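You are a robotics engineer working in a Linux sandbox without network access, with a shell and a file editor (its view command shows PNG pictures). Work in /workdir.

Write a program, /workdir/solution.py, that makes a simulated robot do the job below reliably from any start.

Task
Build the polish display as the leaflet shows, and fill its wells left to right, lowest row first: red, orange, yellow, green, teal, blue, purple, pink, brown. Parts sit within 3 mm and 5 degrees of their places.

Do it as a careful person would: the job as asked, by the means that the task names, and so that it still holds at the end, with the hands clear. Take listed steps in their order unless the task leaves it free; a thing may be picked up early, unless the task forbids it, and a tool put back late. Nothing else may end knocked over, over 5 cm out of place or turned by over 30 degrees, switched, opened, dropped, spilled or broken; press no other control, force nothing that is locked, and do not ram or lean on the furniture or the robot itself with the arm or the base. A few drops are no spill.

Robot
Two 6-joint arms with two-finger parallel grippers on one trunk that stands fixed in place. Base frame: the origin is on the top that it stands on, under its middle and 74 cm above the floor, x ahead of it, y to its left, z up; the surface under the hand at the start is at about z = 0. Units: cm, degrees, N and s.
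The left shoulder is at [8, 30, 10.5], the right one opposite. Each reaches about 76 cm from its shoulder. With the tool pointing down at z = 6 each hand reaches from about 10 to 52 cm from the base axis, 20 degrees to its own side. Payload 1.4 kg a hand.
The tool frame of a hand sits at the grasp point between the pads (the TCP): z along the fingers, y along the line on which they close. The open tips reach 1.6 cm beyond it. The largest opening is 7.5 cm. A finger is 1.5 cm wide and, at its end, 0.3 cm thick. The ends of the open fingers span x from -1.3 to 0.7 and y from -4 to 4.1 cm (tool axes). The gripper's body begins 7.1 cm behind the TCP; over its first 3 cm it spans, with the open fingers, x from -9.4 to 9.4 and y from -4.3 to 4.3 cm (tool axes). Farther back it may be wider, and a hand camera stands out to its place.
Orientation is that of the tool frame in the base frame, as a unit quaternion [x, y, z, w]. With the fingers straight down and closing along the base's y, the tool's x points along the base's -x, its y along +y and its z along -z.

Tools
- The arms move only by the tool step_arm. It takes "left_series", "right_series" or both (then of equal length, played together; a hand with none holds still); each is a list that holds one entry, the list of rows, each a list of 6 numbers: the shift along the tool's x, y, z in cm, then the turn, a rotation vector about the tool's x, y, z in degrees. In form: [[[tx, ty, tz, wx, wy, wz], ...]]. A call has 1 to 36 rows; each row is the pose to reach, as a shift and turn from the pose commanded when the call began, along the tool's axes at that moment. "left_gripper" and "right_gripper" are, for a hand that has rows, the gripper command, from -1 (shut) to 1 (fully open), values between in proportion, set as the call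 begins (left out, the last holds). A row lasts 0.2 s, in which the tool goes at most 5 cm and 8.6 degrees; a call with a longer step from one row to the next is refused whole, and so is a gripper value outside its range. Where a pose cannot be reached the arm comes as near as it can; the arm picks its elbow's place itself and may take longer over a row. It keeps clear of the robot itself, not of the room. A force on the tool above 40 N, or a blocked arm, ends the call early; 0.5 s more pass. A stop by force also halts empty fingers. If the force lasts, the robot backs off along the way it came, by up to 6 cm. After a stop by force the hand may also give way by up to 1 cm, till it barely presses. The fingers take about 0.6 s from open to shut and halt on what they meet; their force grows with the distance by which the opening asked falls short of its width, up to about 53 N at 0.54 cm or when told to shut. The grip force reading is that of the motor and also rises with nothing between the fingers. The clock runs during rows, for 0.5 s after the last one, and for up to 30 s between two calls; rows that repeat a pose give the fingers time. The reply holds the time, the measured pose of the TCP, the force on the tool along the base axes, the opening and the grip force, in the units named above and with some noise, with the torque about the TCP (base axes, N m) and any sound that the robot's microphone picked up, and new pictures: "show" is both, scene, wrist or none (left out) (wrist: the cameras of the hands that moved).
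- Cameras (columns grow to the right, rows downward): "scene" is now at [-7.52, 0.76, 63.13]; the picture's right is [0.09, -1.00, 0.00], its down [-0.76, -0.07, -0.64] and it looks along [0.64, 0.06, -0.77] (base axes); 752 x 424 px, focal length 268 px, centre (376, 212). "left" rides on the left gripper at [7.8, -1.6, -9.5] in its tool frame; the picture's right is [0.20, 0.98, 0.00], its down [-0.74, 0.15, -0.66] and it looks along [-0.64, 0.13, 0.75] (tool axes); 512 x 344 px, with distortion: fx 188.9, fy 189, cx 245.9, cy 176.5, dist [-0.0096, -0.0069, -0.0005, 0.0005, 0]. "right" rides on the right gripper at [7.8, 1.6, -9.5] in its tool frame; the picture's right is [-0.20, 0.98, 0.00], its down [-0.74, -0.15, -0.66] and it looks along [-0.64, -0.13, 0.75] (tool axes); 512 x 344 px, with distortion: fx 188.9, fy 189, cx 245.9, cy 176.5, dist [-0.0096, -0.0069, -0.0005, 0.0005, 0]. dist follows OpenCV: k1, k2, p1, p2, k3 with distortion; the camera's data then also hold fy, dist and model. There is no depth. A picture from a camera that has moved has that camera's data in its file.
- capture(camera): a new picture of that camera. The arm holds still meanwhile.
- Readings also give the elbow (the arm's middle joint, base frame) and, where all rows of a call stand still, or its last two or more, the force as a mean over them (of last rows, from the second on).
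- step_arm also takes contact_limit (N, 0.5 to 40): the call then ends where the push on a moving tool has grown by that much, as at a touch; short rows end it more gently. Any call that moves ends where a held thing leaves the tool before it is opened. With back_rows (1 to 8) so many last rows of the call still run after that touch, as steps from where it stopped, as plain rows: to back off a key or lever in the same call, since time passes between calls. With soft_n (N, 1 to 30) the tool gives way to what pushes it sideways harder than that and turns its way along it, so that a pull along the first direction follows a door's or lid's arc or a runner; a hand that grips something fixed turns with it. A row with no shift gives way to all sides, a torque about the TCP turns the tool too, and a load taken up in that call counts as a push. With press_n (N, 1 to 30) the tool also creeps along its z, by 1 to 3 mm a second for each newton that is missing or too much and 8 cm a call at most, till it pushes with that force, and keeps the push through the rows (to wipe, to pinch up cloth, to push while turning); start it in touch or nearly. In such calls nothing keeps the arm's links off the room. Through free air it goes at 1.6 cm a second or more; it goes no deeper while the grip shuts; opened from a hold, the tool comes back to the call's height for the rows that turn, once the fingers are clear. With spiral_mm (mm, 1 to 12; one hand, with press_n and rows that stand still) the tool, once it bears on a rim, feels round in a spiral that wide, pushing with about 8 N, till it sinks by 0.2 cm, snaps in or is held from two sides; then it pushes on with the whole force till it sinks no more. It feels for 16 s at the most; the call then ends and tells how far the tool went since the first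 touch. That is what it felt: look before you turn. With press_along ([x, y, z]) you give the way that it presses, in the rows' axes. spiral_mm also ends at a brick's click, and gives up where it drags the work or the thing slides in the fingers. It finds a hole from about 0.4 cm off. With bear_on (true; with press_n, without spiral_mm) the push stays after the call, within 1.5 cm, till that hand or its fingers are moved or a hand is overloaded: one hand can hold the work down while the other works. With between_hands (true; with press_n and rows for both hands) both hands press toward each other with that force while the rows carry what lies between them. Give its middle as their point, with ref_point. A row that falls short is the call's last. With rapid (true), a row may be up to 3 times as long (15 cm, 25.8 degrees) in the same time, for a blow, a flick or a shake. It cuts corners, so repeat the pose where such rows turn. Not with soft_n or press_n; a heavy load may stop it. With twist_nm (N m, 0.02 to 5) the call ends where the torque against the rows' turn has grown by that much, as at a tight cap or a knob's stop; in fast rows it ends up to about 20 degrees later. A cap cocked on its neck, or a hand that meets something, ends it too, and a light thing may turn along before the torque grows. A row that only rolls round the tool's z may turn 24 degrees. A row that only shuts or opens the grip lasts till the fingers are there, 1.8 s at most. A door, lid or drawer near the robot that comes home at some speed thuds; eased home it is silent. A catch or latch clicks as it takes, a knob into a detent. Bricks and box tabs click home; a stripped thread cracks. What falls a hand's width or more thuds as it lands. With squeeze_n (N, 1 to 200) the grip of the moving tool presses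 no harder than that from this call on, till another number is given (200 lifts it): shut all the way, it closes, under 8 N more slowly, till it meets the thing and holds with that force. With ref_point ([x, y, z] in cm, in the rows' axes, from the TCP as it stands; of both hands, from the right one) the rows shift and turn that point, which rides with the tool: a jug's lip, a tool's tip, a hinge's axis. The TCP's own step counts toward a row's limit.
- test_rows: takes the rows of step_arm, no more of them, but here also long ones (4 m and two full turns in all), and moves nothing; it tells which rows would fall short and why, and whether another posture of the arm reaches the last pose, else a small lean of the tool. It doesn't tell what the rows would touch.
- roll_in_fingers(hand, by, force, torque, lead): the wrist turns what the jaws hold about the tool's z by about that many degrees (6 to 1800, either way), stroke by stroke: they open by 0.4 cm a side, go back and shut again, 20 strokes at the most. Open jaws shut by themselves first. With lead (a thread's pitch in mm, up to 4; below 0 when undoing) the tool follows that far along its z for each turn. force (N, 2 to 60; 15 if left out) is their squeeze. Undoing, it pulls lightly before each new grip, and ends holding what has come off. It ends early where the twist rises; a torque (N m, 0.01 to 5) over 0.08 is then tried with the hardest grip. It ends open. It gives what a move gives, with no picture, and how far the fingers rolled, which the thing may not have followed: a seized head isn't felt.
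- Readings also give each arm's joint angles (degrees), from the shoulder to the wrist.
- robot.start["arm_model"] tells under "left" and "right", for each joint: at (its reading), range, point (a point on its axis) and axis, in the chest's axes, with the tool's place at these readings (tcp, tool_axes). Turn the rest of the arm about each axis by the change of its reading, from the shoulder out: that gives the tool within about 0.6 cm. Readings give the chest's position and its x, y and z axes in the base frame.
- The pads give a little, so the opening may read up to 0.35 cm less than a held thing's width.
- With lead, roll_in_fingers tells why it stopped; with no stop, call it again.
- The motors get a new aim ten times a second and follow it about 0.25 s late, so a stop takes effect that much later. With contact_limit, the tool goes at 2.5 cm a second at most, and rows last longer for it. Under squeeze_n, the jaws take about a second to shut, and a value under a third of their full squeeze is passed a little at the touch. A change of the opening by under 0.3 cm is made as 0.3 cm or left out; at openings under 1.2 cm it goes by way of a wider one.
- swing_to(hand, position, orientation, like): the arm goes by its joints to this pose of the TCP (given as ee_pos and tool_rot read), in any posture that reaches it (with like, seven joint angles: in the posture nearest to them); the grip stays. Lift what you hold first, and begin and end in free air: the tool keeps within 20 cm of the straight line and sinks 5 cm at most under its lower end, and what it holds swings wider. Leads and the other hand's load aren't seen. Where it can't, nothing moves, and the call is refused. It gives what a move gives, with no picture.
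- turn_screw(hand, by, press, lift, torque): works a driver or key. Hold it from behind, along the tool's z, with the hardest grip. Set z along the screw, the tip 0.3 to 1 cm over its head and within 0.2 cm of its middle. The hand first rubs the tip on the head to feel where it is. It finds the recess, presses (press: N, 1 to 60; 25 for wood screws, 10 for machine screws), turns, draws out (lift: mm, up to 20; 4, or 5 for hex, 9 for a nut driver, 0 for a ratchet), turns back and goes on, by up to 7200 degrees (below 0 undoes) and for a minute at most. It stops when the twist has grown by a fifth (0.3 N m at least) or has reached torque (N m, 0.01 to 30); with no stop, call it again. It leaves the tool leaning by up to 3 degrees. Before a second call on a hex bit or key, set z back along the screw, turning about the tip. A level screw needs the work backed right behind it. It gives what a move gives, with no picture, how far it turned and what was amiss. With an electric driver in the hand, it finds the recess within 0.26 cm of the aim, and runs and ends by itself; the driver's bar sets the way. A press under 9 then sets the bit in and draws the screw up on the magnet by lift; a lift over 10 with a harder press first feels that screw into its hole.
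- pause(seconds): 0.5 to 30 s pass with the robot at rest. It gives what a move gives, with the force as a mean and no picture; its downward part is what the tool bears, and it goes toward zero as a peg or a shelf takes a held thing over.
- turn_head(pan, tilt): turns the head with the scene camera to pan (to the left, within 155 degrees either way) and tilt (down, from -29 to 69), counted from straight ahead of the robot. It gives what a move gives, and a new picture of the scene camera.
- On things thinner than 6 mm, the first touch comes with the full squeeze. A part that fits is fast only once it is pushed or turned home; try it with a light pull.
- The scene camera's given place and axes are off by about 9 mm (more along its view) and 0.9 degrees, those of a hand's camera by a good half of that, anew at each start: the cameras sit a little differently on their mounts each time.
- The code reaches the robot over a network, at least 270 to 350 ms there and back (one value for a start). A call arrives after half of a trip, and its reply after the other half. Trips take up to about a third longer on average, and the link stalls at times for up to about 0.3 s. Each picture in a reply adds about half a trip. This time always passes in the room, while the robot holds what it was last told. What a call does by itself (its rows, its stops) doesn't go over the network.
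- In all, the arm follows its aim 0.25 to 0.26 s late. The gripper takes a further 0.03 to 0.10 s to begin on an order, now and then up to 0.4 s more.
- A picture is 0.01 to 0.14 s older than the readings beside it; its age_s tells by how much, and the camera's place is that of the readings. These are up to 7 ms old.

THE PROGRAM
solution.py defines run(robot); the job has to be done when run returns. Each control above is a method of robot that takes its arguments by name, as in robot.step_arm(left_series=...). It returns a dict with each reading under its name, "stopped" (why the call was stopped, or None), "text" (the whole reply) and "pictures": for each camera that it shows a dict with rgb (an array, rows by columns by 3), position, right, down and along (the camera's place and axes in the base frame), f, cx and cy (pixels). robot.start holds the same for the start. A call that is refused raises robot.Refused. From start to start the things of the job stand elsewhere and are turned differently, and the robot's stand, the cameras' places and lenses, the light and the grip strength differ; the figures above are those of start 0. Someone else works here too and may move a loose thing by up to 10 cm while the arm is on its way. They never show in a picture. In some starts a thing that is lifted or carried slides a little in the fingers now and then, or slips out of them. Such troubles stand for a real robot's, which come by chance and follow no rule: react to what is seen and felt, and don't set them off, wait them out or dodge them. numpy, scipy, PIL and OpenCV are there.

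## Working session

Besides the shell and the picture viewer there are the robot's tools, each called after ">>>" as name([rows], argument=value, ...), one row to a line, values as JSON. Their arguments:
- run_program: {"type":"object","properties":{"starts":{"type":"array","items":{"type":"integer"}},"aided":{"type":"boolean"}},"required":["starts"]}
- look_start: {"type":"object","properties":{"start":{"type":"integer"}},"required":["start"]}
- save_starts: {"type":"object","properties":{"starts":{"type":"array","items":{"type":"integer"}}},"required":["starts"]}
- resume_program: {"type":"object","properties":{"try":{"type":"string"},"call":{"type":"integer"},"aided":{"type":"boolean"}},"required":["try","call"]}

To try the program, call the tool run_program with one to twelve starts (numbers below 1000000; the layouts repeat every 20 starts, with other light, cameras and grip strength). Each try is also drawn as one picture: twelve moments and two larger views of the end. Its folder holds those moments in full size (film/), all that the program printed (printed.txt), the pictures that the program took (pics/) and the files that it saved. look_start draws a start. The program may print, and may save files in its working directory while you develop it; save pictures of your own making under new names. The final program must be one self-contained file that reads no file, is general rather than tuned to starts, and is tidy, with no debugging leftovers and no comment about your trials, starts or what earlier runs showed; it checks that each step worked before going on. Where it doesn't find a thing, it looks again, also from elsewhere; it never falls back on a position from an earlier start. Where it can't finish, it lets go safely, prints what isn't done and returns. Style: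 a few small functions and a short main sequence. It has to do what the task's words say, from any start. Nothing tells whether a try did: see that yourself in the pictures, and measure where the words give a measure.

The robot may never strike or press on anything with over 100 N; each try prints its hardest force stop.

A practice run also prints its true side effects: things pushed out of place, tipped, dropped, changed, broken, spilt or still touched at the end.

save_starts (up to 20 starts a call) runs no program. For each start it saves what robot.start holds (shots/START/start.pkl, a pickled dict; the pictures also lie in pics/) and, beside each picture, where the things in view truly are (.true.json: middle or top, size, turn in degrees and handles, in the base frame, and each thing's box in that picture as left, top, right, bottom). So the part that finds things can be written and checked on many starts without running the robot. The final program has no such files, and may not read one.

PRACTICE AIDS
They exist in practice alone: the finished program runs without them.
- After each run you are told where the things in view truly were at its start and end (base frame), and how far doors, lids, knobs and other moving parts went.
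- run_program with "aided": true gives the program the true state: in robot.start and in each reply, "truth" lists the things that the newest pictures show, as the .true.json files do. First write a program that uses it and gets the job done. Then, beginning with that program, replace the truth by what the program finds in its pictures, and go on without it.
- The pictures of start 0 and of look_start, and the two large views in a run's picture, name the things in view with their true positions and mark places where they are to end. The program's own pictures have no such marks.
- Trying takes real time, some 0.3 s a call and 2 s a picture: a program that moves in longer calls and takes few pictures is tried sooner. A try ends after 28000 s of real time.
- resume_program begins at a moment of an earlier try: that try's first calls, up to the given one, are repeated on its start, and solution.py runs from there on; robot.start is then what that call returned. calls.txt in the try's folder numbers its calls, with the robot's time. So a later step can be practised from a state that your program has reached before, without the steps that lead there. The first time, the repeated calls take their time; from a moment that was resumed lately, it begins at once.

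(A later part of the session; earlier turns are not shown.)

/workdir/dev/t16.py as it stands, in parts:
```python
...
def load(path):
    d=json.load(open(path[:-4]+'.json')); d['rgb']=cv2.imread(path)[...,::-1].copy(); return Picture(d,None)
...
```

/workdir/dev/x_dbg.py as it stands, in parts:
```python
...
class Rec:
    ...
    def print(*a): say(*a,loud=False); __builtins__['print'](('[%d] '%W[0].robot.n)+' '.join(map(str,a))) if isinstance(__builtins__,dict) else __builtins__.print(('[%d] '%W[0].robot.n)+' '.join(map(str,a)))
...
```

```bash
cd /workdir && grep -v "detect" runs/025_start0/log.txt | cut -c1-210 | awk -F'[][]' '$2>=205' ; grep -n "^12[3-9]\|^ *12[3-9]" runs/025_start0/calls.txt | cut -c1-200
```

```text
[205]   -> close_in w 1.54 err [ 0.03 -0.13 -0.   -0.24  0.1  -0.01] T[29.6, 32.4, 1.7] y-4 t0 d[0.2  0.01 0.  ] t1 7s
[206] insert left rail
[212]   see left shel 0.81 shel 0.79 side 0.90 shel 0.90 foot 0.44 rail 0.70
[212]   see right shel 0.91 side 0.85 shel 0.93 shel 0.98 side 0.93 foot 0.94 rail 0.74
[212]    target rail [  0.7 209. ] T[25.6, 9.1, 7.9] y-90 t13 d[ 0.07 -0.07  0.05] t14
[214]   see left shel 0.86 shel 0.82 side 0.91 side 0.89 foot 0.45 rail 0.85
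[214]   see right shel 0.95 side 0.86 shel 0.90 shel 1.00 side 1.00 foot 0.96 rail 0.87
[214]    target rail [  0.83 204.  ] T[25.4, 9.1, 6.4] y-90 t12 d[ 0.11 -0.05  0.04] t14
[216]   see left shel 0.89 shel 0.79 side 0.90 side 0.92 foot 0.37 rail 0.91
[216]   see right shel 0.95 side 0.86 shel 0.92 shel 1.00 side 1.00 foot 0.97 rail 0.89
[216]    target rail [  0.86 204.  ] T[25.3, 9.1, 6.3] y-90 t11 d[ 0.12 -0.09  0.08] t14
[218]   see left shel 0.88 shel 0.86 side 0.98 foot 0.60 rail 0.86
[218]   see right shel 0.91 side 0.89 shel 0.84 shel 1.00 side 1.00 foot 0.99 rail 0.80
[218]    target rail [  0.79 128.  ] T[25.9, 9.0, 3.9] y-90 t2 d[ 0.08 -0.03 -0.  ] t1
[218]   -> misfit [0.07 0.37 1.99] [ 0.05  0.08  0.37  0.02 -1.99 -0.02] T[25.9, 9.0, 3.9] y-90 t2 d[ 0.08 -0.03 -0.  ] t1 0s
[221]   see left shel 0.78 shel 0.86 shel 0.86 side 0.94 side 0.72 foot 0.46 rail 0.94
[221]   see right shel 0.88 side 0.86 shel 0.92 shel 1.00 side 1.00 foot 0.97 rail 0.55
[221]    target rail [  0.75 209.  ] T[25.9, 9.1, 3.5] y-90 t0 d[ 0.03 -0.44  0.23] t1
[221]   -> misfit [0.28 0.51 1.8 ] [-0.02 -0.26  0.2  -1.65 -0.71 -0.08] T[25.9, 9.1, 3.5] y-90 t0 d[ 0.03 -0.44  0.23] t1 0s
[223]   see left shel 0.97 shel 0.82 shel 0.97 side 0.90 side 0.81 foot 0.55 rail 0.91
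[223]   see right shel 0.90 side 0.87 shel 0.94 shel 1.00 side 1.00 foot 0.97 rail 0.58
[223]    target rail [  0.77 234.  ] T[25.9, 9.1, 3.5] y-90 t0 d[-0.01 -0.26  0.26] t1
[223]   -> misfit [0.13 0.42 1.7 ] [-0.05 -0.07  0.23 -0.98 -1.37 -0.21] T[25.9, 9.1, 3.5] y-90 t0 d[-0.01 -0.26  0.26] t1 0s
[225]   see left shel 0.97 shel 0.81 shel 0.98 side 0.90 side 0.92 foot 0.63 rail 0.94
[225]   see right shel 0.93 side 0.84 shel 0.95 shel 0.98 side 1.00 foot 0.94 rail 0.67
[225]    target rail [  0.81 235.  ] T[25.9, 9.1, 3.5] y-90 t0 d[-0.01 -0.24  0.23] t1
[225]   -> misfit [0.11 0.35 1.64] [-0.04 -0.05  0.2  -0.76 -1.45 -0.16] T[25.9, 9.1, 3.5] y-90 t0 d[-0.01 -0.24  0.23] t1 0s
[225]   !! confirm the rail does not sit right
[225]   !! insert the rail does not sit right
[225] Trying again: the rail does not sit right.
[225]   !! plan_pick no grip fits the rail
[225] Trying again: no grip fits the rail.
[225]   !! plan_pick no grip fits the rail
[225] Trying again: no grip fits the rail.
[225]   !! plan_pick no grip fits the rail
[225] Trying again: no grip fits the rail.
[225]   !! plan_pick no grip fits the rail
[225] Trying again: no grip fits the rail.
[225]   !! plan_pick no grip fits the rail
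[225] Giving up: no grip fits the rail.
[227] Not in place: rail, red bottle, orange bottle, yellow bottle, green bottle, teal bottle, blue bottle, purple bottle, pink bottle, brown bottle, header.
[227] seated 5 misses 11 clock 704.5 real 382
123:123 399.2 s step_arm
124:124 401.7 s step_arm
125:125 408.7 s step_arm
126:126 413.5 s step_arm
127:127 419.3 s step_arm
128:128 421.7 s step_arm
129:129 425.4 s step_arm
```

```bash
cd /workdir && grep -v "detect" runs/025_start1/log.txt | cut -c1-190 | awk -F'[][]' '$2>=322 && $2<=332 || $2>=357 && $2<=366 || $2>=392 && $2<=421'
```

```text
[324]   see left shel 0.78 shel 0.79 shel 0.83 side 0.87 side 0.97 rail 0.97 teal 0.87
[324]   see right shel 0.83 shel 0.94 side 0.87 side 0.90 shel 1.00 rail 0.91 foot 0.97 teal 0.78
[324]    target teal bottle [  0.78 134.  ] T[38.0, 15.3, 11.3] y97 t0 d[-0.23  0.34 -0.  ] t0
[324]   -> misfit [ 0.09 -0.01  0.37] [ 0.07  0.   -0.01 -0.27 -0.13  0.21] T[38.0, 15.3, 11.3] y97 t0 d[-0.23  0.34 -0.  ] t0 0s
[324]   -> confirm OK 1s
[324]   -> plan_pick right 2.6/30@(0.6,0.0,3.4) 1s
[324] close_in right blue bottle 2.6/30@(0.6,0.0,3.4)
[326]   see right side 0.98 foot 0.70 purp 0.67 pink 0.10 pink 0.79 pink 0.82 blue 0.74 blue 0.84 blue 0.80 blue 0.77 blue 0.78
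[326]    target blue bottle [ 0.68 92.  ] T[42.5, -19.2, 4.0] y-90 t0 d[ 0.02  0.32 -0.12] t0
[328]   see right purp 0.44 purp 0.35 purp 0.36 purp 0.24 purp 0.25 pink 0.76 blue 0.64 blue 0.81 blue 0.80
[328]    target blue bottle [ 0.74 92.  ] T[42.5, -19.2, 4.0] y-90 t0 d[ 0.73  0.2  -0.28] t3
[329]   !! close_in that grip no longer fits the blue bottle
[329] Trying again: that grip no longer fits the blue bottle.
[329]   -> plan_pick left 2.6/45@(0.0,-0.8,3.2) 1s
[329] close_in left blue bottle 2.6/45@(0.0,-0.8,3.2)
[357]   see left pink 0.63 purp 0.82
[357]    target purple bottle [ 0.75 79.  ] T[37.3, -25.4, 4.0] y-90 t0 d[ 0.03  0.34 -0.05] t0
[359]   see left pink 0.43 pink 0.61 pink 0.60 purp 0.69 purp 0.74 purp 0.72 purp 0.73 purp 0.70
[359]    target purple bottle [ 0.62 74.  ] T[37.3, -25.4, 4.0] y-90 t0 d[ 0.03  0.34 -0.04] t0
[361]   see left pink 0.47 pink 0.46 pink 0.45 pink 0.48 pink 0.48 purp 0.63 purp 0.68 purp 0.68 purp 0.67 purp 0.65
[361]    target purple bottle [ 0.56 73.  ] T[37.3, -25.4, 4.0] y-90 t0 d[ 0.03  0.34 -0.04] t0
[363]   see left pink 0.53 pink 0.55 pink 0.56 pink 0.41 pink 0.44 purp 0.65 purp 0.76 purp 0.72 purp 0.72 purp 0.72
[363]    target purple bottle [ 0.59 73.  ] T[37.3, -25.4, 4.0] y-90 t0 d[ 0.03  0.34 -0.04] t0
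[364] STOP stopped in row 1 (left hand): the force on the tool changed by as much as was asked; the c
[365]   !! close_in the fingers met something at the purple bottle
[365] Trying again: the fingers met something at the purple bottle.
[365]   -> plan_pick left 2.6/45@(-0.0,1.1,3.5) 1s
[365] close_in left purple bottle 2.6/45@(-0.0,1.1,3.5)
[393]   see left pink 0.41 pink 0.42 pink 0.42 pink 0.43 pink 0.43
[393]    target pink bottle [ 0.37 74.  ] T[32.1, -19.2, 4.0] y-90 t0 d[-0.2  -0.02  0.08] t0
[394]   -> close_in w 2.52 err [-0.08  0.07 -0.05 -0.08  0.25  0.18] T[32.1, -19.2, 4.0] y-90 t0 d[-0.2  -0.02  0.08] t0 9s
[395] insert left pink bottle
[400]   see left shel 0.85 side 0.93 side 0.92 shel 0.64 pink 0.72
[400]   see right shel 0.81 shel 0.87 side 0.96 rail 1.00 shel 0.76 side 0.76 foot 0.51 pink 0.93
[400]    target pink bottle [  0.73 103.  ] T[42.7, 15.7, 18.8] y3 t10 d[-0.19  0.44  0.01] t9
[402]   see left shel 0.84 shel 0.59 side 0.93 side 0.90 pink 0.63 pink 0.71 pink 0.71 pink 0.65 pink 0.66
[402]   see right shel 0.76 shel 0.93 side 0.96 rail 1.00 shel 0.70 side 0.69 foot 0.48 pink 0.89 pink 0.89 pink 0.89 pink 0.85 pink 0.89
[402]    target pink bottle [  0.67 109.  ] T[42.8, 15.7, 17.4] y3 t11 d[-0.23  0.42 -0.  ] t9
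[404]   see left shel 0.85 shel 0.65 side 0.95 side 0.94 pink 0.64 pink 0.63 pink 0.66 pink 0.68 pink 0.66
[404]   see right shel 0.80 shel 0.93 side 0.96 rail 0.97 shel 0.66 side 0.74 foot 0.53 pink 0.85 pink 0.90 pink 0.85 pink 0.86 pink 0.86
[404]    target pink bottle [  0.67 110.  ] T[42.9, 15.8, 17.4] y3 t10 d[-0.21  0.43 -0.04] t9
[406]   see left shel 0.82 shel 0.68 side 0.85 side 0.92 pink 0.51 pink 0.64 pink 0.64 pink 0.54 pink 0.55
[406]   see right shel 0.77 shel 0.88 side 0.94 rail 1.00 shel 0.68 side 0.77 foot 0.50
[406]    target pink bottle [ 0.55 45.  ] T[43.1, 15.7, 14.8] y4 t1 d[-0.08  0.26  0.  ] t2
[406]   -> misfit [0.48 0.14 3.67] [ 0.4  -0.07  0.04  2.05 -2.05 -2.24] T[43.1, 15.7, 14.8] y4 t1 d[-0.08  0.26  0.  ] t2 0s
[407]   !! insert the pink bottle did not go in
[407] Trying again: the pink bottle did not go in.
[407] insert left pink bottle
[411]   see left shel 0.74 side 0.91 side 0.93 shel 0.67 pink 0.75
[411]   see right shel 0.85 rail 0.95 shel 0.94 shel 0.87 side 0.83 foot 0.69 side 0.67 pink 0.94
[411]    target pink bottle [  0.76 104.  ] T[42.6, 15.7, 18.7] y6 t6 d[-0.23  0.27 -0.05] t8
[413]   see left shel 0.70 side 0.92 side 0.90 shel 0.59 pink 0.58 pink 0.63 pink 0.62 pink 0.59 pink 0.58
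[413]   see right shel 0.89 rail 0.95 shel 0.93 side 0.83 shel 0.80 foot 0.68 pink 0.93 pink 0.86 pink 0.88 pink 0.93 pink 0.93
[413]    target pink bottle [  0.65 106.  ] T[42.9, 15.8, 17.2] y7 t8 d[-0.32  0.24  0.01] t9
[415]   see left shel 0.73 side 0.94 side 0.94 shel 0.55 pink 0.63 pink 0.63 pink 0.62 pink 0.61 pink 0.63
[415]   see right shel 0.87 rail 0.95 shel 0.93 side 0.85 shel 0.80 foot 0.67 pink 0.93 pink 0.81 pink 0.88 pink 0.93 pink 0.87
[415]    target pink bottle [  0.68 106.  ] T[42.9, 15.8, 17.2] y7 t8 d[-0.32  0.22  0.01] t9
[417]   see left shel 0.67 side 0.90 side 0.88 shel 0.61 pink 0.64 pink 0.61 pink 0.65 pink 0.62 pink 0.63
[417]   see right shel 0.87 rail 0.95 shel 0.94 side 0.85 shel 0.81 foot 0.64 pink 0.78 pink 0.85 pink 0.91 pink 0.73 pink 0.86
[417]    target pink bottle [  0.64 105.  ] T[43.0, 15.8, 17.4] y8 t8 d[-0.29  0.25 -0.06] t9
[419]   see left shel 0.69 shel 0.73 side 0.90 side 0.97 pink 0.60 pink 0.55 pink 0.60 pink 0.58 pink 0.58
[419]   see right rail 0.96 shel 0.92 shel 0.97 side 0.87 shel 0.92 foot 0.64 pink 0.42 pink 0.43 pink 0.44 pink 0.62
[419]    target pink bottle [ 0.5 71. ] T[43.0, 15.7, 15.5] y8 t3 d[-0.31  0.23  0.01] t0
[419]   -> misfit [0.07 0.78 1.29] [ 0.   -0.21  0.74 -0.73 -0.78 -0.72] T[43.0, 15.7, 15.5] y8 t3 d[-0.31  0.23  0.01] t0 0s
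[420]   !! insert the pink bottle did not go in
[420] Trying again: the pink bottle did not go in.
[420] insert left pink bottle
```

```bash
cd /workdir && cat dev/sh.py; python3 dev/sh.py 025_start0 2 0.75 d221_right d221_left d225_right d080_right
```

```text
import sys,cv2,numpy as np,glob
# sh.py rundir cols scale prefix[:x0,y0,x1,y1] ...
run,cols,scale=glob.glob('/workdir/runs/'+sys.argv[1]+'*')[0],int(sys.argv[2]),float(sys.argv[3]); ims=[]
for a in sys.argv[4:]:
    pat,*crop=a.split(':')
    for f in sorted(glob.glob(run+'/'+pat+'*')):
        im=cv2.imread(f)
        if crop: x0,y0,x1,y1=map(int,crop[0].split(',')); im=im[y0:y1,x0:x1]
        ims.append(cv2.resize(im,None,fx=scale,fy=scale,interpolation=cv2.INTER_AREA if scale<1 else cv2.INTER_CUBIC))
h=max(i.shape[0] for i in ims); w=max(i.shape[1] for i in ims)
ims=[cv2.copyMakeBorder(i,0,h-i.shape[0],0,w-i.shape[1],0) for i in ims]
while len(ims)%cols: ims.append(ims[0]*0)
cv2.imwrite('/workdir/pics/a.png',np.vstack([np.hstack(ims[i:i+cols]) for i in range(0,len(ims),cols)]))
```

View /workdir/pics/a.png

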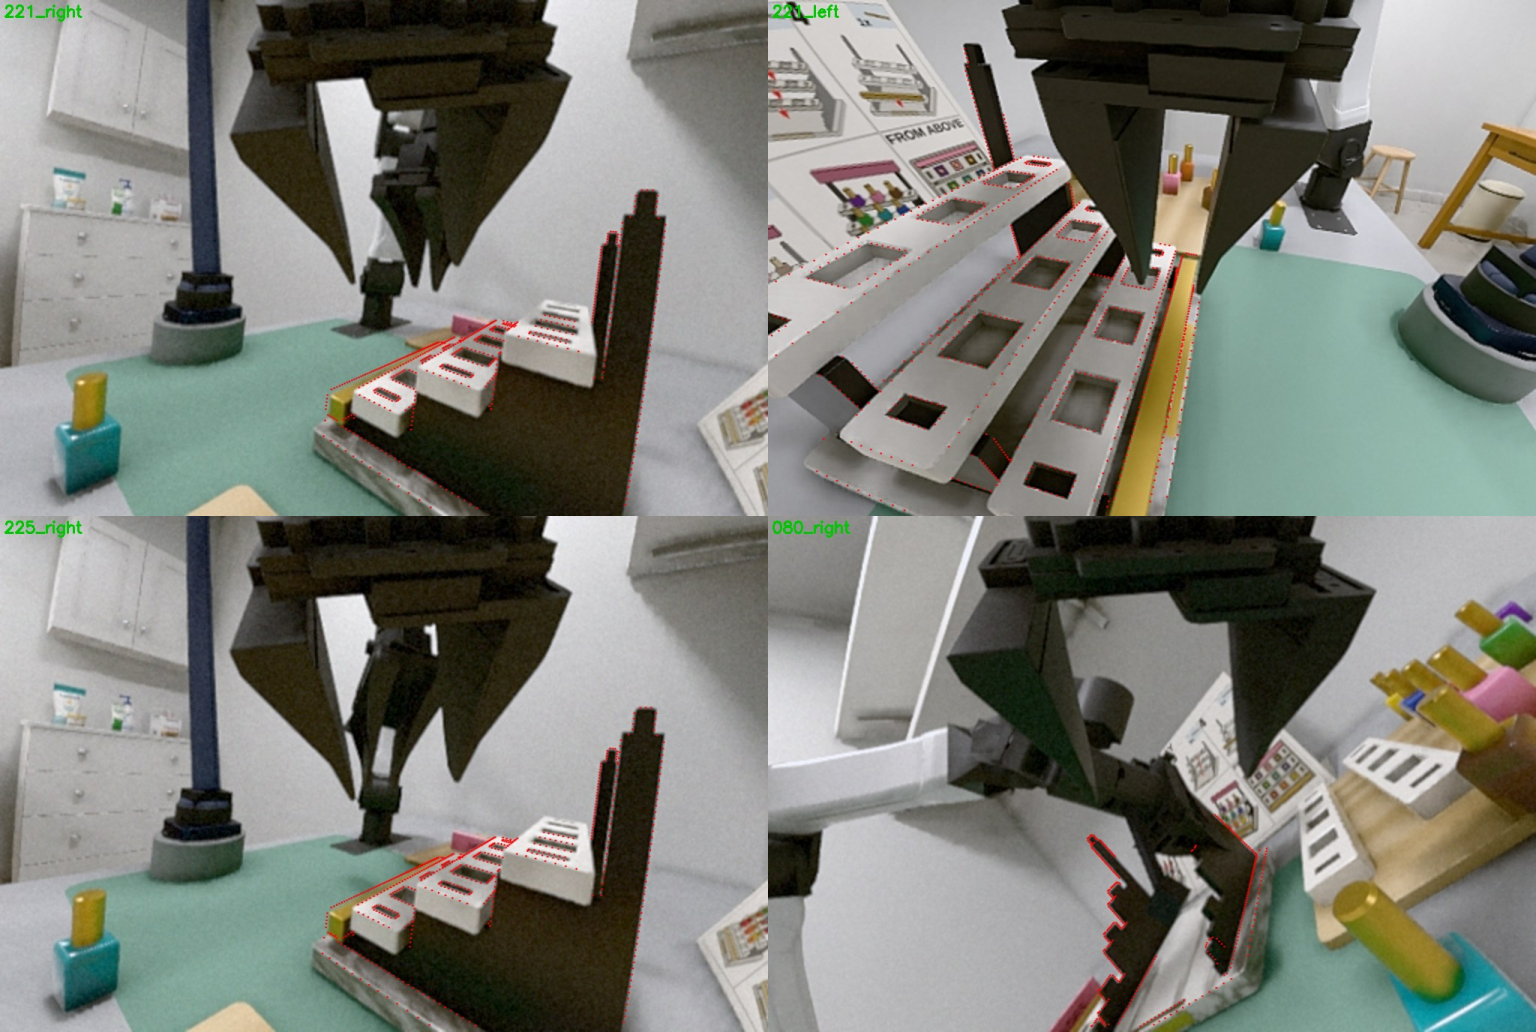

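```bash
cd /workdir && for r in 1 3; do echo == $r; grep -B1 "misfit" runs/025_start$r/log.txt | grep -v "^--\|target" | grep -v "shelf\|panel" | cut -c1-170 | awk -F'[][]' '$2>=200'; done; grep "close_in [lr]" runs/025_start[13]/log.txt | grep bottle | cut -c6-100
```

```text
== 1
[209]   -> misfit [0.24 0.03 1.66] [ 0.19  0.13 -0.01 -0.58 -1.49 90.83] T[32.5, 20.0, 7.8] y-175 t2 d[-0.21  0.38  0.03] t1 0s
[212]   -> misfit [0.13 0.04 0.36] [-0.08 -0.06  0.03 -0.11 -0.31  0.15] T[32.5, 20.0, 7.8] y-175 t0 d[-0.41  0.21  0.08] t0 0s
[235]   -> misfit [0.21 0.53 5.15] [ 0.15  0.01  0.4   0.99 -4.31  2.64] T[33.0, 14.7, 7.9] y7 t2 d[-0.37  0.32  0.33] t4 0s
[238]   -> misfit [0.05 0.04 0.45] [ 0.05 -0.01  0.02  0.09 -0.18  0.4 ] T[33.0, 14.8, 7.8] y7 t0 d[-0.25  0.28  0.06] t0 0s
[263]   -> misfit [0.16 0.13 0.4 ] [ 0.1  -0.15  0.1   0.22 -0.37 90.06] T[33.6, 9.4, 7.9] y4 t3 d[-0.25  0.34  0.03] t0 0s
[266]   -> misfit [0.07 0.01 0.71] [ 0.06  0.01 -0.02  0.28 -0.65 -0.06] T[33.5, 9.6, 7.8] y5 t0 d[-0.23  0.31  0.01] t0 0s
[293]   -> misfit [ 0.16 -0.01  2.34] [ 0.15 -0.14 -0.06 -1.44 -1.84 -0.02] T[37.5, 20.4, 11.3] y-86 t1 d[-0.25  0.32 -0.05] t1 0s
[296]   -> misfit [ 0.05 -0.14  0.54] [ 0.05 -0.02 -0.14  0.03 -0.19  0.5 ] T[37.5, 20.4, 11.3] y-86 t0 d[-0.27  0.36 -0.12] t0 0s
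[321]   -> misfit [ 0.07 -0.09  1.71] [   0.05   -0.     -0.12   -2.64    0.4  -179.86] T[38.0, 15.2, 11.3] y97 t1 d[-0.14  0.41 -0.12] t2 0s
[324]   -> misfit [ 0.09 -0.01  0.37] [ 0.07  0.   -0.01 -0.27 -0.13  0.21] T[38.0, 15.3, 11.3] y97 t0 d[-0.23  0.34 -0.  ] t0 0s
[351]   -> misfit [0.25 0.16 4.68] [  0.18  -0.02   0.06   3.66   1.2  -93.15] T[38.5, 10.0, 11.3] y5 t1 d[-0.16  0.28  0.05] t3 0s
[354]   -> misfit [ 0.04 -0.02  0.76] [ 0.03 -0.05 -0.03 -0.37  0.59 -0.31] T[38.5, 10.0, 11.3] y5 t0 d[-0.21  0.43 -0.03] t1 0s
[382]   -> misfit [0.09 0.06 0.69] [ 0.1   0.05  0.01 -0.35 -0.65 90.15] T[42.5, 20.9, 14.8] y5 t1 d[-0.25  0.43 -0.01] t0 0s
[385]   -> misfit [ 0.08 -0.04  0.35] [ 0.07  0.02 -0.06 -0.27  0.11 -0.21] T[42.5, 20.9, 14.8] y5 t0 d[-0.23  0.43 -0.08] t0 0s
[406]   -> misfit [0.48 0.14 3.67] [ 0.4  -0.07  0.04  2.05 -2.05 -2.24] T[43.1, 15.7, 14.8] y4 t1 d[-0.08  0.26  0.  ] t2 0s
[419]   -> misfit [0.07 0.78 1.29] [ 0.   -0.21  0.74 -0.73 -0.78 -0.72] T[43.0, 15.7, 15.5] y8 t3 d[-0.31  0.23  0.01] t0 0s
[427]   -> misfit [0.12 0.78 1.36] [ 0.12 -0.11  0.74 -0.49 -1.25  0.19] T[43.0, 15.7, 15.5] y9 t3 d[-0.22  0.33  0.01] t0 0s
[435]   -> misfit [0.04 0.75 0.72] [ 0.04  0.02  0.73 -0.46 -0.5  -0.25] T[43.0, 15.8, 15.5] y8 t3 d[-0.27  0.35 -0.  ] t0 0s
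[443]   -> misfit [0.1  0.78 1.14] [ 0.1  -0.13  0.74 -0.52 -0.99  0.18] T[43.0, 15.6, 15.5] y9 t3 d[-0.22  0.42  0.01] t0 0s
[454]   -> misfit [1.15 1.12 2.52] [ 1.14 -0.07  1.05 -0.74 -2.39  0.35] T[44.1, 15.9, 15.8] y10 t4 d[-0.37  0.29  0.01] t2 0s
== 3
[206]   -> misfit [ 0.22 -0.12  0.85] [ 0.22  0.11 -0.17  0.91  0.23 90.01] T[34.2, 21.8, 7.9] y-6 t4 d[ 0.66 -0.08 -0.29] t1 0s
[209]   -> misfit [ 0.06 -0.02  0.54] [-0.    0.07 -0.05  0.23  0.48 -0.05] T[34.5, 21.8, 7.8] y-6 t0 d[ 0.12 -0.08 -0.07] t0 0s
[231]   -> misfit [0.35 0.69 0.77] [  0.3    0.06   0.66   0.03  -0.82 -89.78] T[34.0, 16.7, 7.8] y-5 t2 d[ 0.34 -0.18  0.63] t0 0s
[243]   -> misfit [0.13 0.56 0.7 ] [ -0.     0.2    0.53   0.65   0.35 -89.78] T[33.9, 16.6, 8.6] y-10 t2 d[ 0.18  0.02 -0.3 ] t0 0s
[251]   -> misfit [0.12 0.56 1.15] [  0.04   0.17   0.52   0.77  -0.95 -89.68] T[33.8, 16.6, 8.6] y-11 t3 d[ 0.27  0.04 -0.31] t0 0s
[259]   -> misfit [0.11 0.55 0.36] [  0.05   0.19   0.52   0.21  -0.32 -90.11] T[33.9, 16.6, 8.6] y-11 t2 d[ 0.22  0.05 -0.3 ] t0 0s
[262]   -> misfit [0.13 0.04 0.43] [ 0.08  0.09  0.02  0.02 -0.25  0.35] T[34.0, 16.6, 7.8] y-6 t0 d[ 0.15 -0.06 -0.  ] t0 0s
[287]   -> misfit [ 0.04 -0.2   0.71] [ 0.06  0.07 -0.23  0.58 -0.06 -0.42] T[33.5, 11.4, 7.8] y174 t1 d[ 0.1  -0.07 -0.27] t0 0s
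[290]   -> misfit [ 0.04 -0.15  0.44] [ 0.03  0.03 -0.16 -0.   -0.4  -0.18] T[33.5, 11.4, 7.8] y174 t0 d[ 0.06 -0.07 -0.2 ] t0 0s
[307]   -> misfit [0.02 0.21 1.94] [ -0.01   0.13   0.15  -0.75  -2.95 179.96] T[39.4, 21.2, 11.4] y174 t4 d[ 0.16 -0.06  0.02] t2 0s
[310]   -> misfit [ 0.11 -0.15  0.76] [ 0.02 -0.07 -0.16  0.1   0.38 -0.65] T[39.4, 21.3, 11.3] y174 t0 d[ 0.23 -0.26 -0.2 ] t0 0s
[335]   -> misfit [0.18 0.1  3.48] [ 0.09  0.08  0.04  2.44 -0.11 -2.48] T[39.0, 16.1, 11.3] y84 t1 d[ 0.15 -0.24 -0.01] t2 0s
[338]   -> misfit [0.07 0.02 0.68] [ 0.07 -0.    0.01 -0.64 -0.2  -0.1 ] T[39.0, 16.1, 11.3] y84 t0 d[ 0.14 -0.15 -0.04] t0 0s
[357]   -> misfit [0.07 0.08 1.11] [ -0.06  -0.03   0.06   1.72  -0.28 179.97] T[38.5, 10.8, 11.3] y-96 t1 d[ 0.03 -0.07  0.  ] t1 0s
[360]   -> misfit [0.1  0.02 0.69] [ 0.05  0.04  0.01  0.55 -0.06  0.42] T[38.5, 10.9, 11.3] y-96 t0 d[ 0.09 -0.13 -0.05] t0 0s
[399]   -> misfit [0.19 0.69 2.63] [ 0.13  0.01  0.62 -1.42 -1.33 88.04] T[44.4, 20.8, 15.5] y177 t3 d[ 0.22 -0.23 -0.14] t1 0s
[407]   -> misfit [0.3  0.8  3.11] [ 0.26 -0.03  0.69 -1.81 -2.37 88.43] T[44.4, 20.8, 15.6] y178 t3 d[ 0.29 -0.3  -0.17] t2 0s
[415]   -> misfit [0.34 0.67 3.57] [ 0.31 -0.02  0.56 -2.6  -2.68 88.78] T[44.4, 20.8, 15.6] y180 t3 d[ 0.31 -0.27 -0.31] t3 0s
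[423]   -> misfit [0.26 0.58 1.85] [ 0.23  0.    0.52 -0.91 -0.68 88.46] T[44.4, 20.8, 15.6] y179 t3 d[ 0.37 -0.25 -0.34] t0 0s
[431]   -> misfit [0.31 0.64 1.29] [ 0.3   0.07  0.57 -0.8   0.78 89.19] T[44.3, 20.9, 15.6] y-179 t6 d[ 0.61 -0.25 -0.29] t0 0s
[445]   -> misfit [0.2  0.58 0.77] [ 0.2   0.07  0.53  0.47  0.15 89.38] T[44.3, 20.8, 15.6] y-179 t5 d[ 0.53 -0.21 -0.33] t0 0s
025_start1/log.txt:[181] close_in right red bottle 2.6/105@(-1.5,0.0,2.0)
025_start1/log.txt:[192] close_in left red bottle c1.4/15@(-0.0,0.2,5.6)
025_start1/log.txt:[212] close_in right orange bottle 2.6/30@(0.0,-0.6,3.4)
025_start1/log.txt:[238] close_in right yellow bottle 2.6/15@(-0.2,0.0,3.0)
025_start1/log.txt:[266] close_in right green bottle 2.6/75@(-1.1,0.0,2.7)
025_start1/log.txt:[296] close_in left teal bottle 2.6/30@(0.6,0.0,3.4)
025_start1/log.txt:[324] close_in right blue bottle 2.6/30@(0.6,0.0,3.4)
025_start1/log.txt:[329] close_in left blue bottle 2.6/45@(0.0,-0.8,3.2)
025_start1/log.txt:[354] close_in left purple bottle 2.6/45@(-0.0,1.1,3.5)
025_start1/log.txt:[365] close_in left purple bottle 2.6/45@(-0.0,1.1,3.5)
025_start1/log.txt:[385] close_in left pink bottle 2.6/45@(-0.8,0.0,3.2)
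025_start3/log.txt:[182] close_in left red bottle 2.6/30@(-0.0,0.6,3.4)
025_start3/log.txt:[209] close_in right orange bottle 2.6/30@(0.6,0.0,3.4)
025_start3/log.txt:[262] close_in right yellow bottle 2.6/30@(0.0,-0.6,3.4)
025_start3/log.txt:[268] close_in right yellow bottle c1.4/30@(0.0,-0.4,5.5)
025_start3/log.txt:[290] close_in right green bottle 2.6/45@(-0.0,1.1,3.5)
025_start3/log.txt:[310] close_in left teal bottle 2.6/45@(-0.8,0.0,3.2)
025_start3/log.txt:[338] close_in right blue bottle 2.6/45@(0.8,0.0,3.2)
025_start3/log.txt:[360] close_in right purple bottle 2.6/90@(-1.6,0.0,2.4)
025_start3/log.txt:[375] close_in left purple bottle 2.6/30@(-0.0,0.6,3.4)
```

```bash
cd /workdir && python3 dev/sh.py 025_start1 2 0.75 d417_right d417_left d419_right d419_left
```

```text
(no output)
```

View /workdir/pics/a.png

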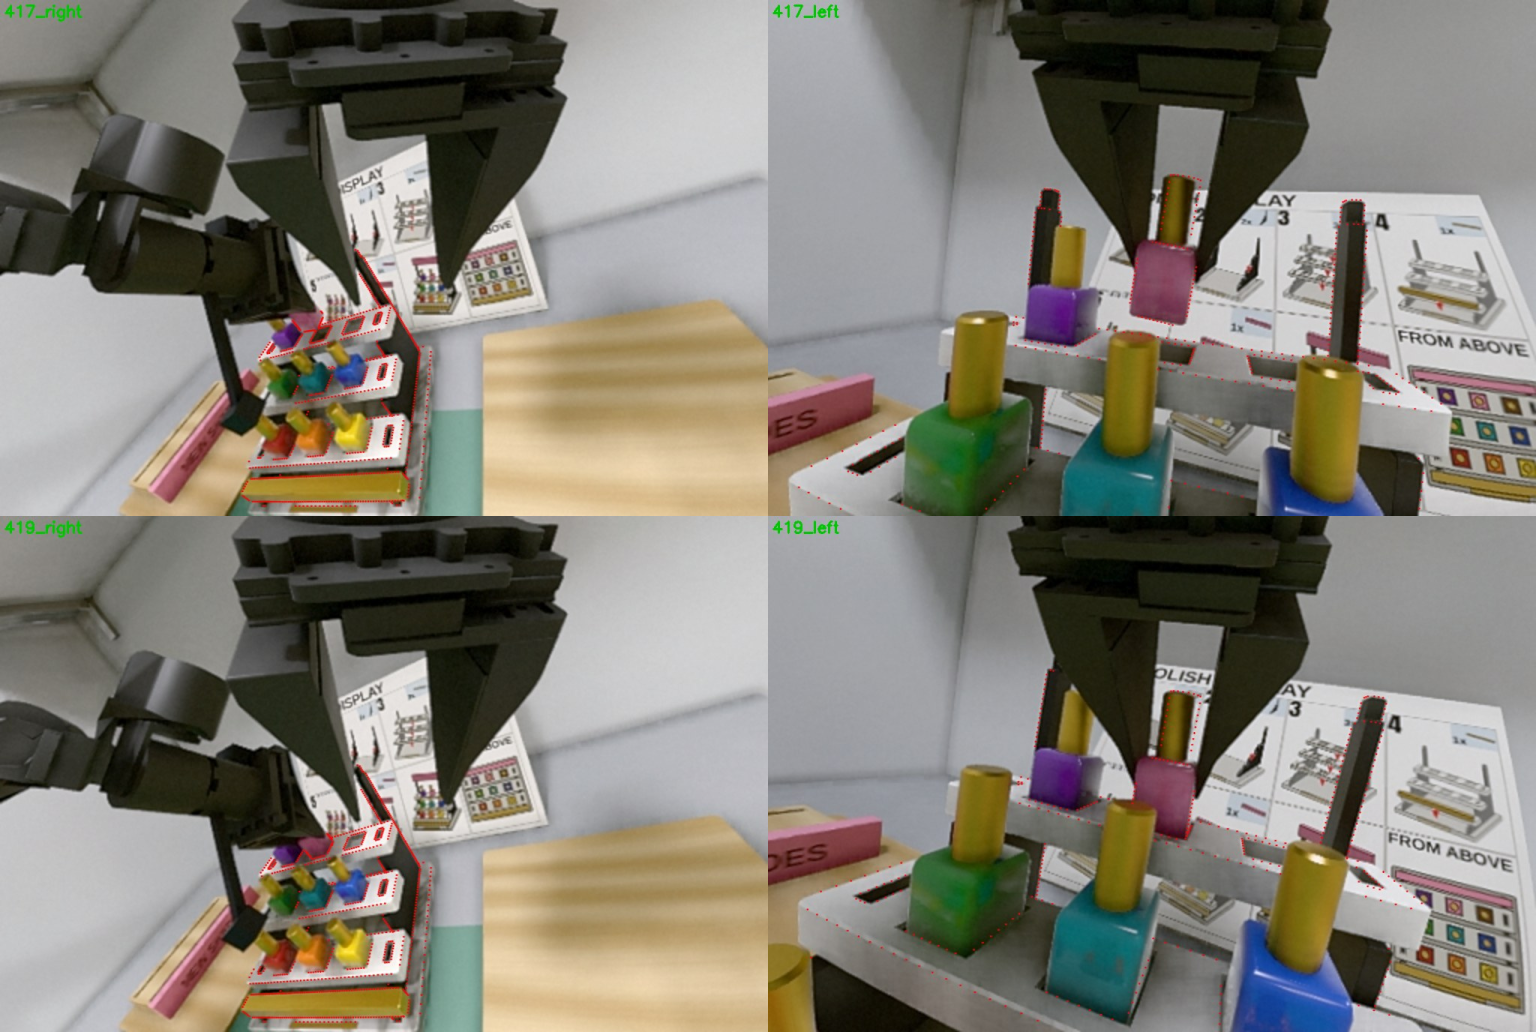

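```bash
cd /workdir && grep -v "detect" runs/025_start3/log.txt | cut -c1-190 | awk -F'[][]' '$2>=227 && $2<=231'; python3 - <<'EOF'
import pickle
L=pickle.load(open('/workdir/runs/025_start0/rec.pkl','rb'))
for i in (128,129):
    n,k,r=L[i]; print(i,{a:(len(b[0]) if 'series' in a else b) for a,b in k.items()}); print(r['text'][:900])
EOF
grep "detect side" runs/025_start[01]/log.txt | cut -c1-170; python3 dev/sh.py 025_start3 2 0.75 d231_right d231_left
```

```text
[227]   see left shel 0.99 rail 0.99 shel 0.92 shel 0.71 side 0.82 foot 0.49 oran 0.76 oran 0.68 oran 0.55 oran 0.51 oran 0.55
[227]   see right shel 0.68 rail 0.51 shel 0.84 side 0.78 oran 0.53 oran 0.52 oran 0.58 oran 0.53 oran 0.54
[227]    target orange bottle [  0.58 113.  ] T[34.1, 16.3, 10.5] y-5 t8 d[ 0.04  0.03 -0.1 ] t10
[229]   see left shel 0.98 rail 0.99 shel 0.89 shel 0.79 side 0.85 foot 0.49 oran 0.63 oran 0.54 oran 0.56 oran 0.65 oran 0.57
[229]   see right shel 0.72 rail 0.63 shel 0.84 side 0.82 oran 0.56 oran 0.54 oran 0.52 oran 0.54 oran 0.54
[229]    target orange bottle [  0.55 113.  ] T[33.9, 16.5, 10.4] y-4 t8 d[ 0.16 -0.09 -0.12] t10
[231]   see left rail 1.00 shel 0.95 shel 0.92 shel 0.78 side 0.85 foot 0.56 oran 0.65 oran 0.43 oran 0.43 oran 0.02 oran 0.14
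[231]   see right rail 0.66 shel 0.21 shel 0.39 side 0.44 oran 0.45 oran 0.51 oran 0.63 oran 0.51 oran 0.51
[231]    target orange bottle [ 0.45 75.  ] T[34.0, 16.7, 7.8] y-5 t2 d[ 0.34 -0.18  0.63] t0
[231]   -> misfit [0.35 0.69 0.77] [  0.3    0.06   0.66   0.03  -0.82 -89.78] T[34.0, 16.7, 7.8] y-5 t2 d[ 0.34 -0.18  0.63] t0 0s
128 {'right_series': 8}
clock: 421.7
left_ee_pos: [35.89, 41.02, 40.06]
left_tool_rot: [-0.12, 0.784, 0.105, 0.6]
left_wrist_force: [0.4, 0.1, 0.7]
left_torque: [-0.05, 0.04, 0.0]
left_width: 1.45
left_finger_force: 0.0
left_joint angles: [-21.3, -25.9, 0.0, 89.6, 41.3, 87.4, -1.9]
left_elbow: [-2.88, 26.5, 34.31]
right_ee_pos: [28.4, 8.95, 10.97]
right_tool_rot: [-0.681, 0.714, 0.044, 0.156]
right_wrist_force: [0.4, 0.6, 0.2]
right_torque: [-0.03, -0.01, -0.01]
right_width: 4.15
right_finger_force: 53.1
right_joint angles: [62.8, 31.6, 0.0, 67.6, 62.2, 91.1, -24.6]
right_elbow: [13.22, -15.91, 33.0]
right joints allow a turn about the tool's z of: [150.0, -90.0]
chest position: [0.0, -0.0, 10.52]
chest axes: [[1.0, 0.0, 0.0], [0.0, 1.0, 0.0], [0.0, 0.0, 1.0]]
head pan, tilt: [-15.0, 55.0]
129 {'left_series': 16}
clock: 425.4
left_ee_pos: [22.96, 33.47, 56.95]
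left_tool_rot: [-0.193, 0.618, -0.022, 0.762]
left_wrist_force: [0.0, 1.0, 2.6]
left_torque: [-0.05, 0.04, -0.04]
left_width: 1.45
left_finger_force: 0.0
left_joint angles: [-56.1, -34.4, 0.0, 61.7, 50.6, 50.3, 26.9]
left_elbow: [-1.21, 19.29, 32.31]
left hand out of reach, approached as far as the arm can: row 13 (row 13: the arm can't take that pose from this posture; short by 1.8 cm and 2.0 degrees)
right_ee_pos: [28.39, 8.97, 10.87]
right_tool_rot: [-0.681, 0.715, 0.044, 0.155]
right_wrist_force: [-1.1, -4.9, -2.5]
right_torque: [0.0, 0.01, -0.04]
right_width: 4.15
right_finger_force: 53.4
right_joint angles: [62.8, 31.8, 0.0, 67.5, 62.2, 91.1, -24.6]
right_elbow: [13.3, -15.81, 32.89]
left joints allow a turn about the tool's z of: [0.0, 0.0]
chest position: [0.0, -0.0, 10.52]
chest axes: [[1.0, 0.0, 0.0], [0.0, 1.0, 0.0], [0.0, 0.0, 1
runs/025_start0/log.txt:[5]   detect side panel hint [31.96 50.44 10.36]  1.0s
runs/025_start0/log.txt:[5]   detect side panel hint [31.86 50.41 10.3 ]  0.9s
runs/025_start0/log.txt:[6]   detect side panel hint [30.53 49.35 10.28]  1.0s
runs/025_start0/log.txt:[6]   detect side panel hint [30.68 49.42 10.19]  2.2s
runs/025_start0/log.txt:[8]   detect side panel hint [30.84 48.93 10.22]  2.0s
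runs/025_start0/log.txt:[8]   detect side panel hint [30.54 48.41 10.64]  2.3s
runs/025_start0/log.txt:[10]   detect side panel FOUND T[30.6, 47.5, 11.0] y-94 t0 d[-0.08  0.43 -0.28] t0  2.5s
runs/025_start0/log.txt:[10]   detect side panel hint [30.63 43.53 11.08]  1.2s
runs/025_start0/log.txt:[12]   detect side panel FOUND T[30.3, 42.1, 11.0] y-94 t0 d[ 0.16  0.15 -0.41] t0  1.2s
runs/025_start0/log.txt:[56]   detect side panel hint [31.26 48.23 10.46]  0.4s
runs/025_start0/log.txt:[57]   detect side panel hint [31.47 48.37 10.23]  0.6s
runs/025_start0/log.txt:[59]   detect side panel FOUND T[30.6, 47.5, 11.0] y-94 t0 d[ 0.26 -0.02 -0.09] t0  0.9s
runs/025_start1/log.txt:[5]   detect side panel hint [36.09 48.07 10.41]  1.1s
runs/025_start1/log.txt:[5]   detect side panel hint [36.24 48.07 10.48]  1.0s
runs/025_start1/log.txt:[6]   detect side panel hint [37.49 55.25 10.08]  2.6s
runs/025_start1/log.txt:[6]   detect side panel hint [35.53 47.77 11.08]  1.9s
runs/025_start1/log.txt:[8]   detect side panel hint [35.21 47.37 11.13]  2.5s
runs/025_start1/log.txt:[8]   detect side panel hint [37.67 55.65  9.84]  2.5s
runs/025_start1/log.txt:[11]   detect side panel FOUND T[36.6, 48.6, 11.0] y-90 t0 d[-0.25  0.15 -0.51] t0  4.4s
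runs/025_start1/log.txt:[11]   detect side panel hint [36.46 54.31 10.84]  3.0s
runs/025_start1/log.txt:[13]   detect side panel FOUND T[36.7, 54.0, 11.0] y-90 t0 d[-0.83  0.42 -0.01] t0  2.2s
runs/025_start1/log.txt:[53]   detect side panel hint [39.86 49.47 10.75]  0.5s
runs/025_start1/log.txt:[54]   detect side panel hint [37.13 55.91 10.23]  0.7s
runs/025_start1/log.txt:[56]   detect side panel FOUND T[36.7, 54.0, 11.0] y-90 t0 d[-0.45  0.4  -0.21] t0  0.9s
```

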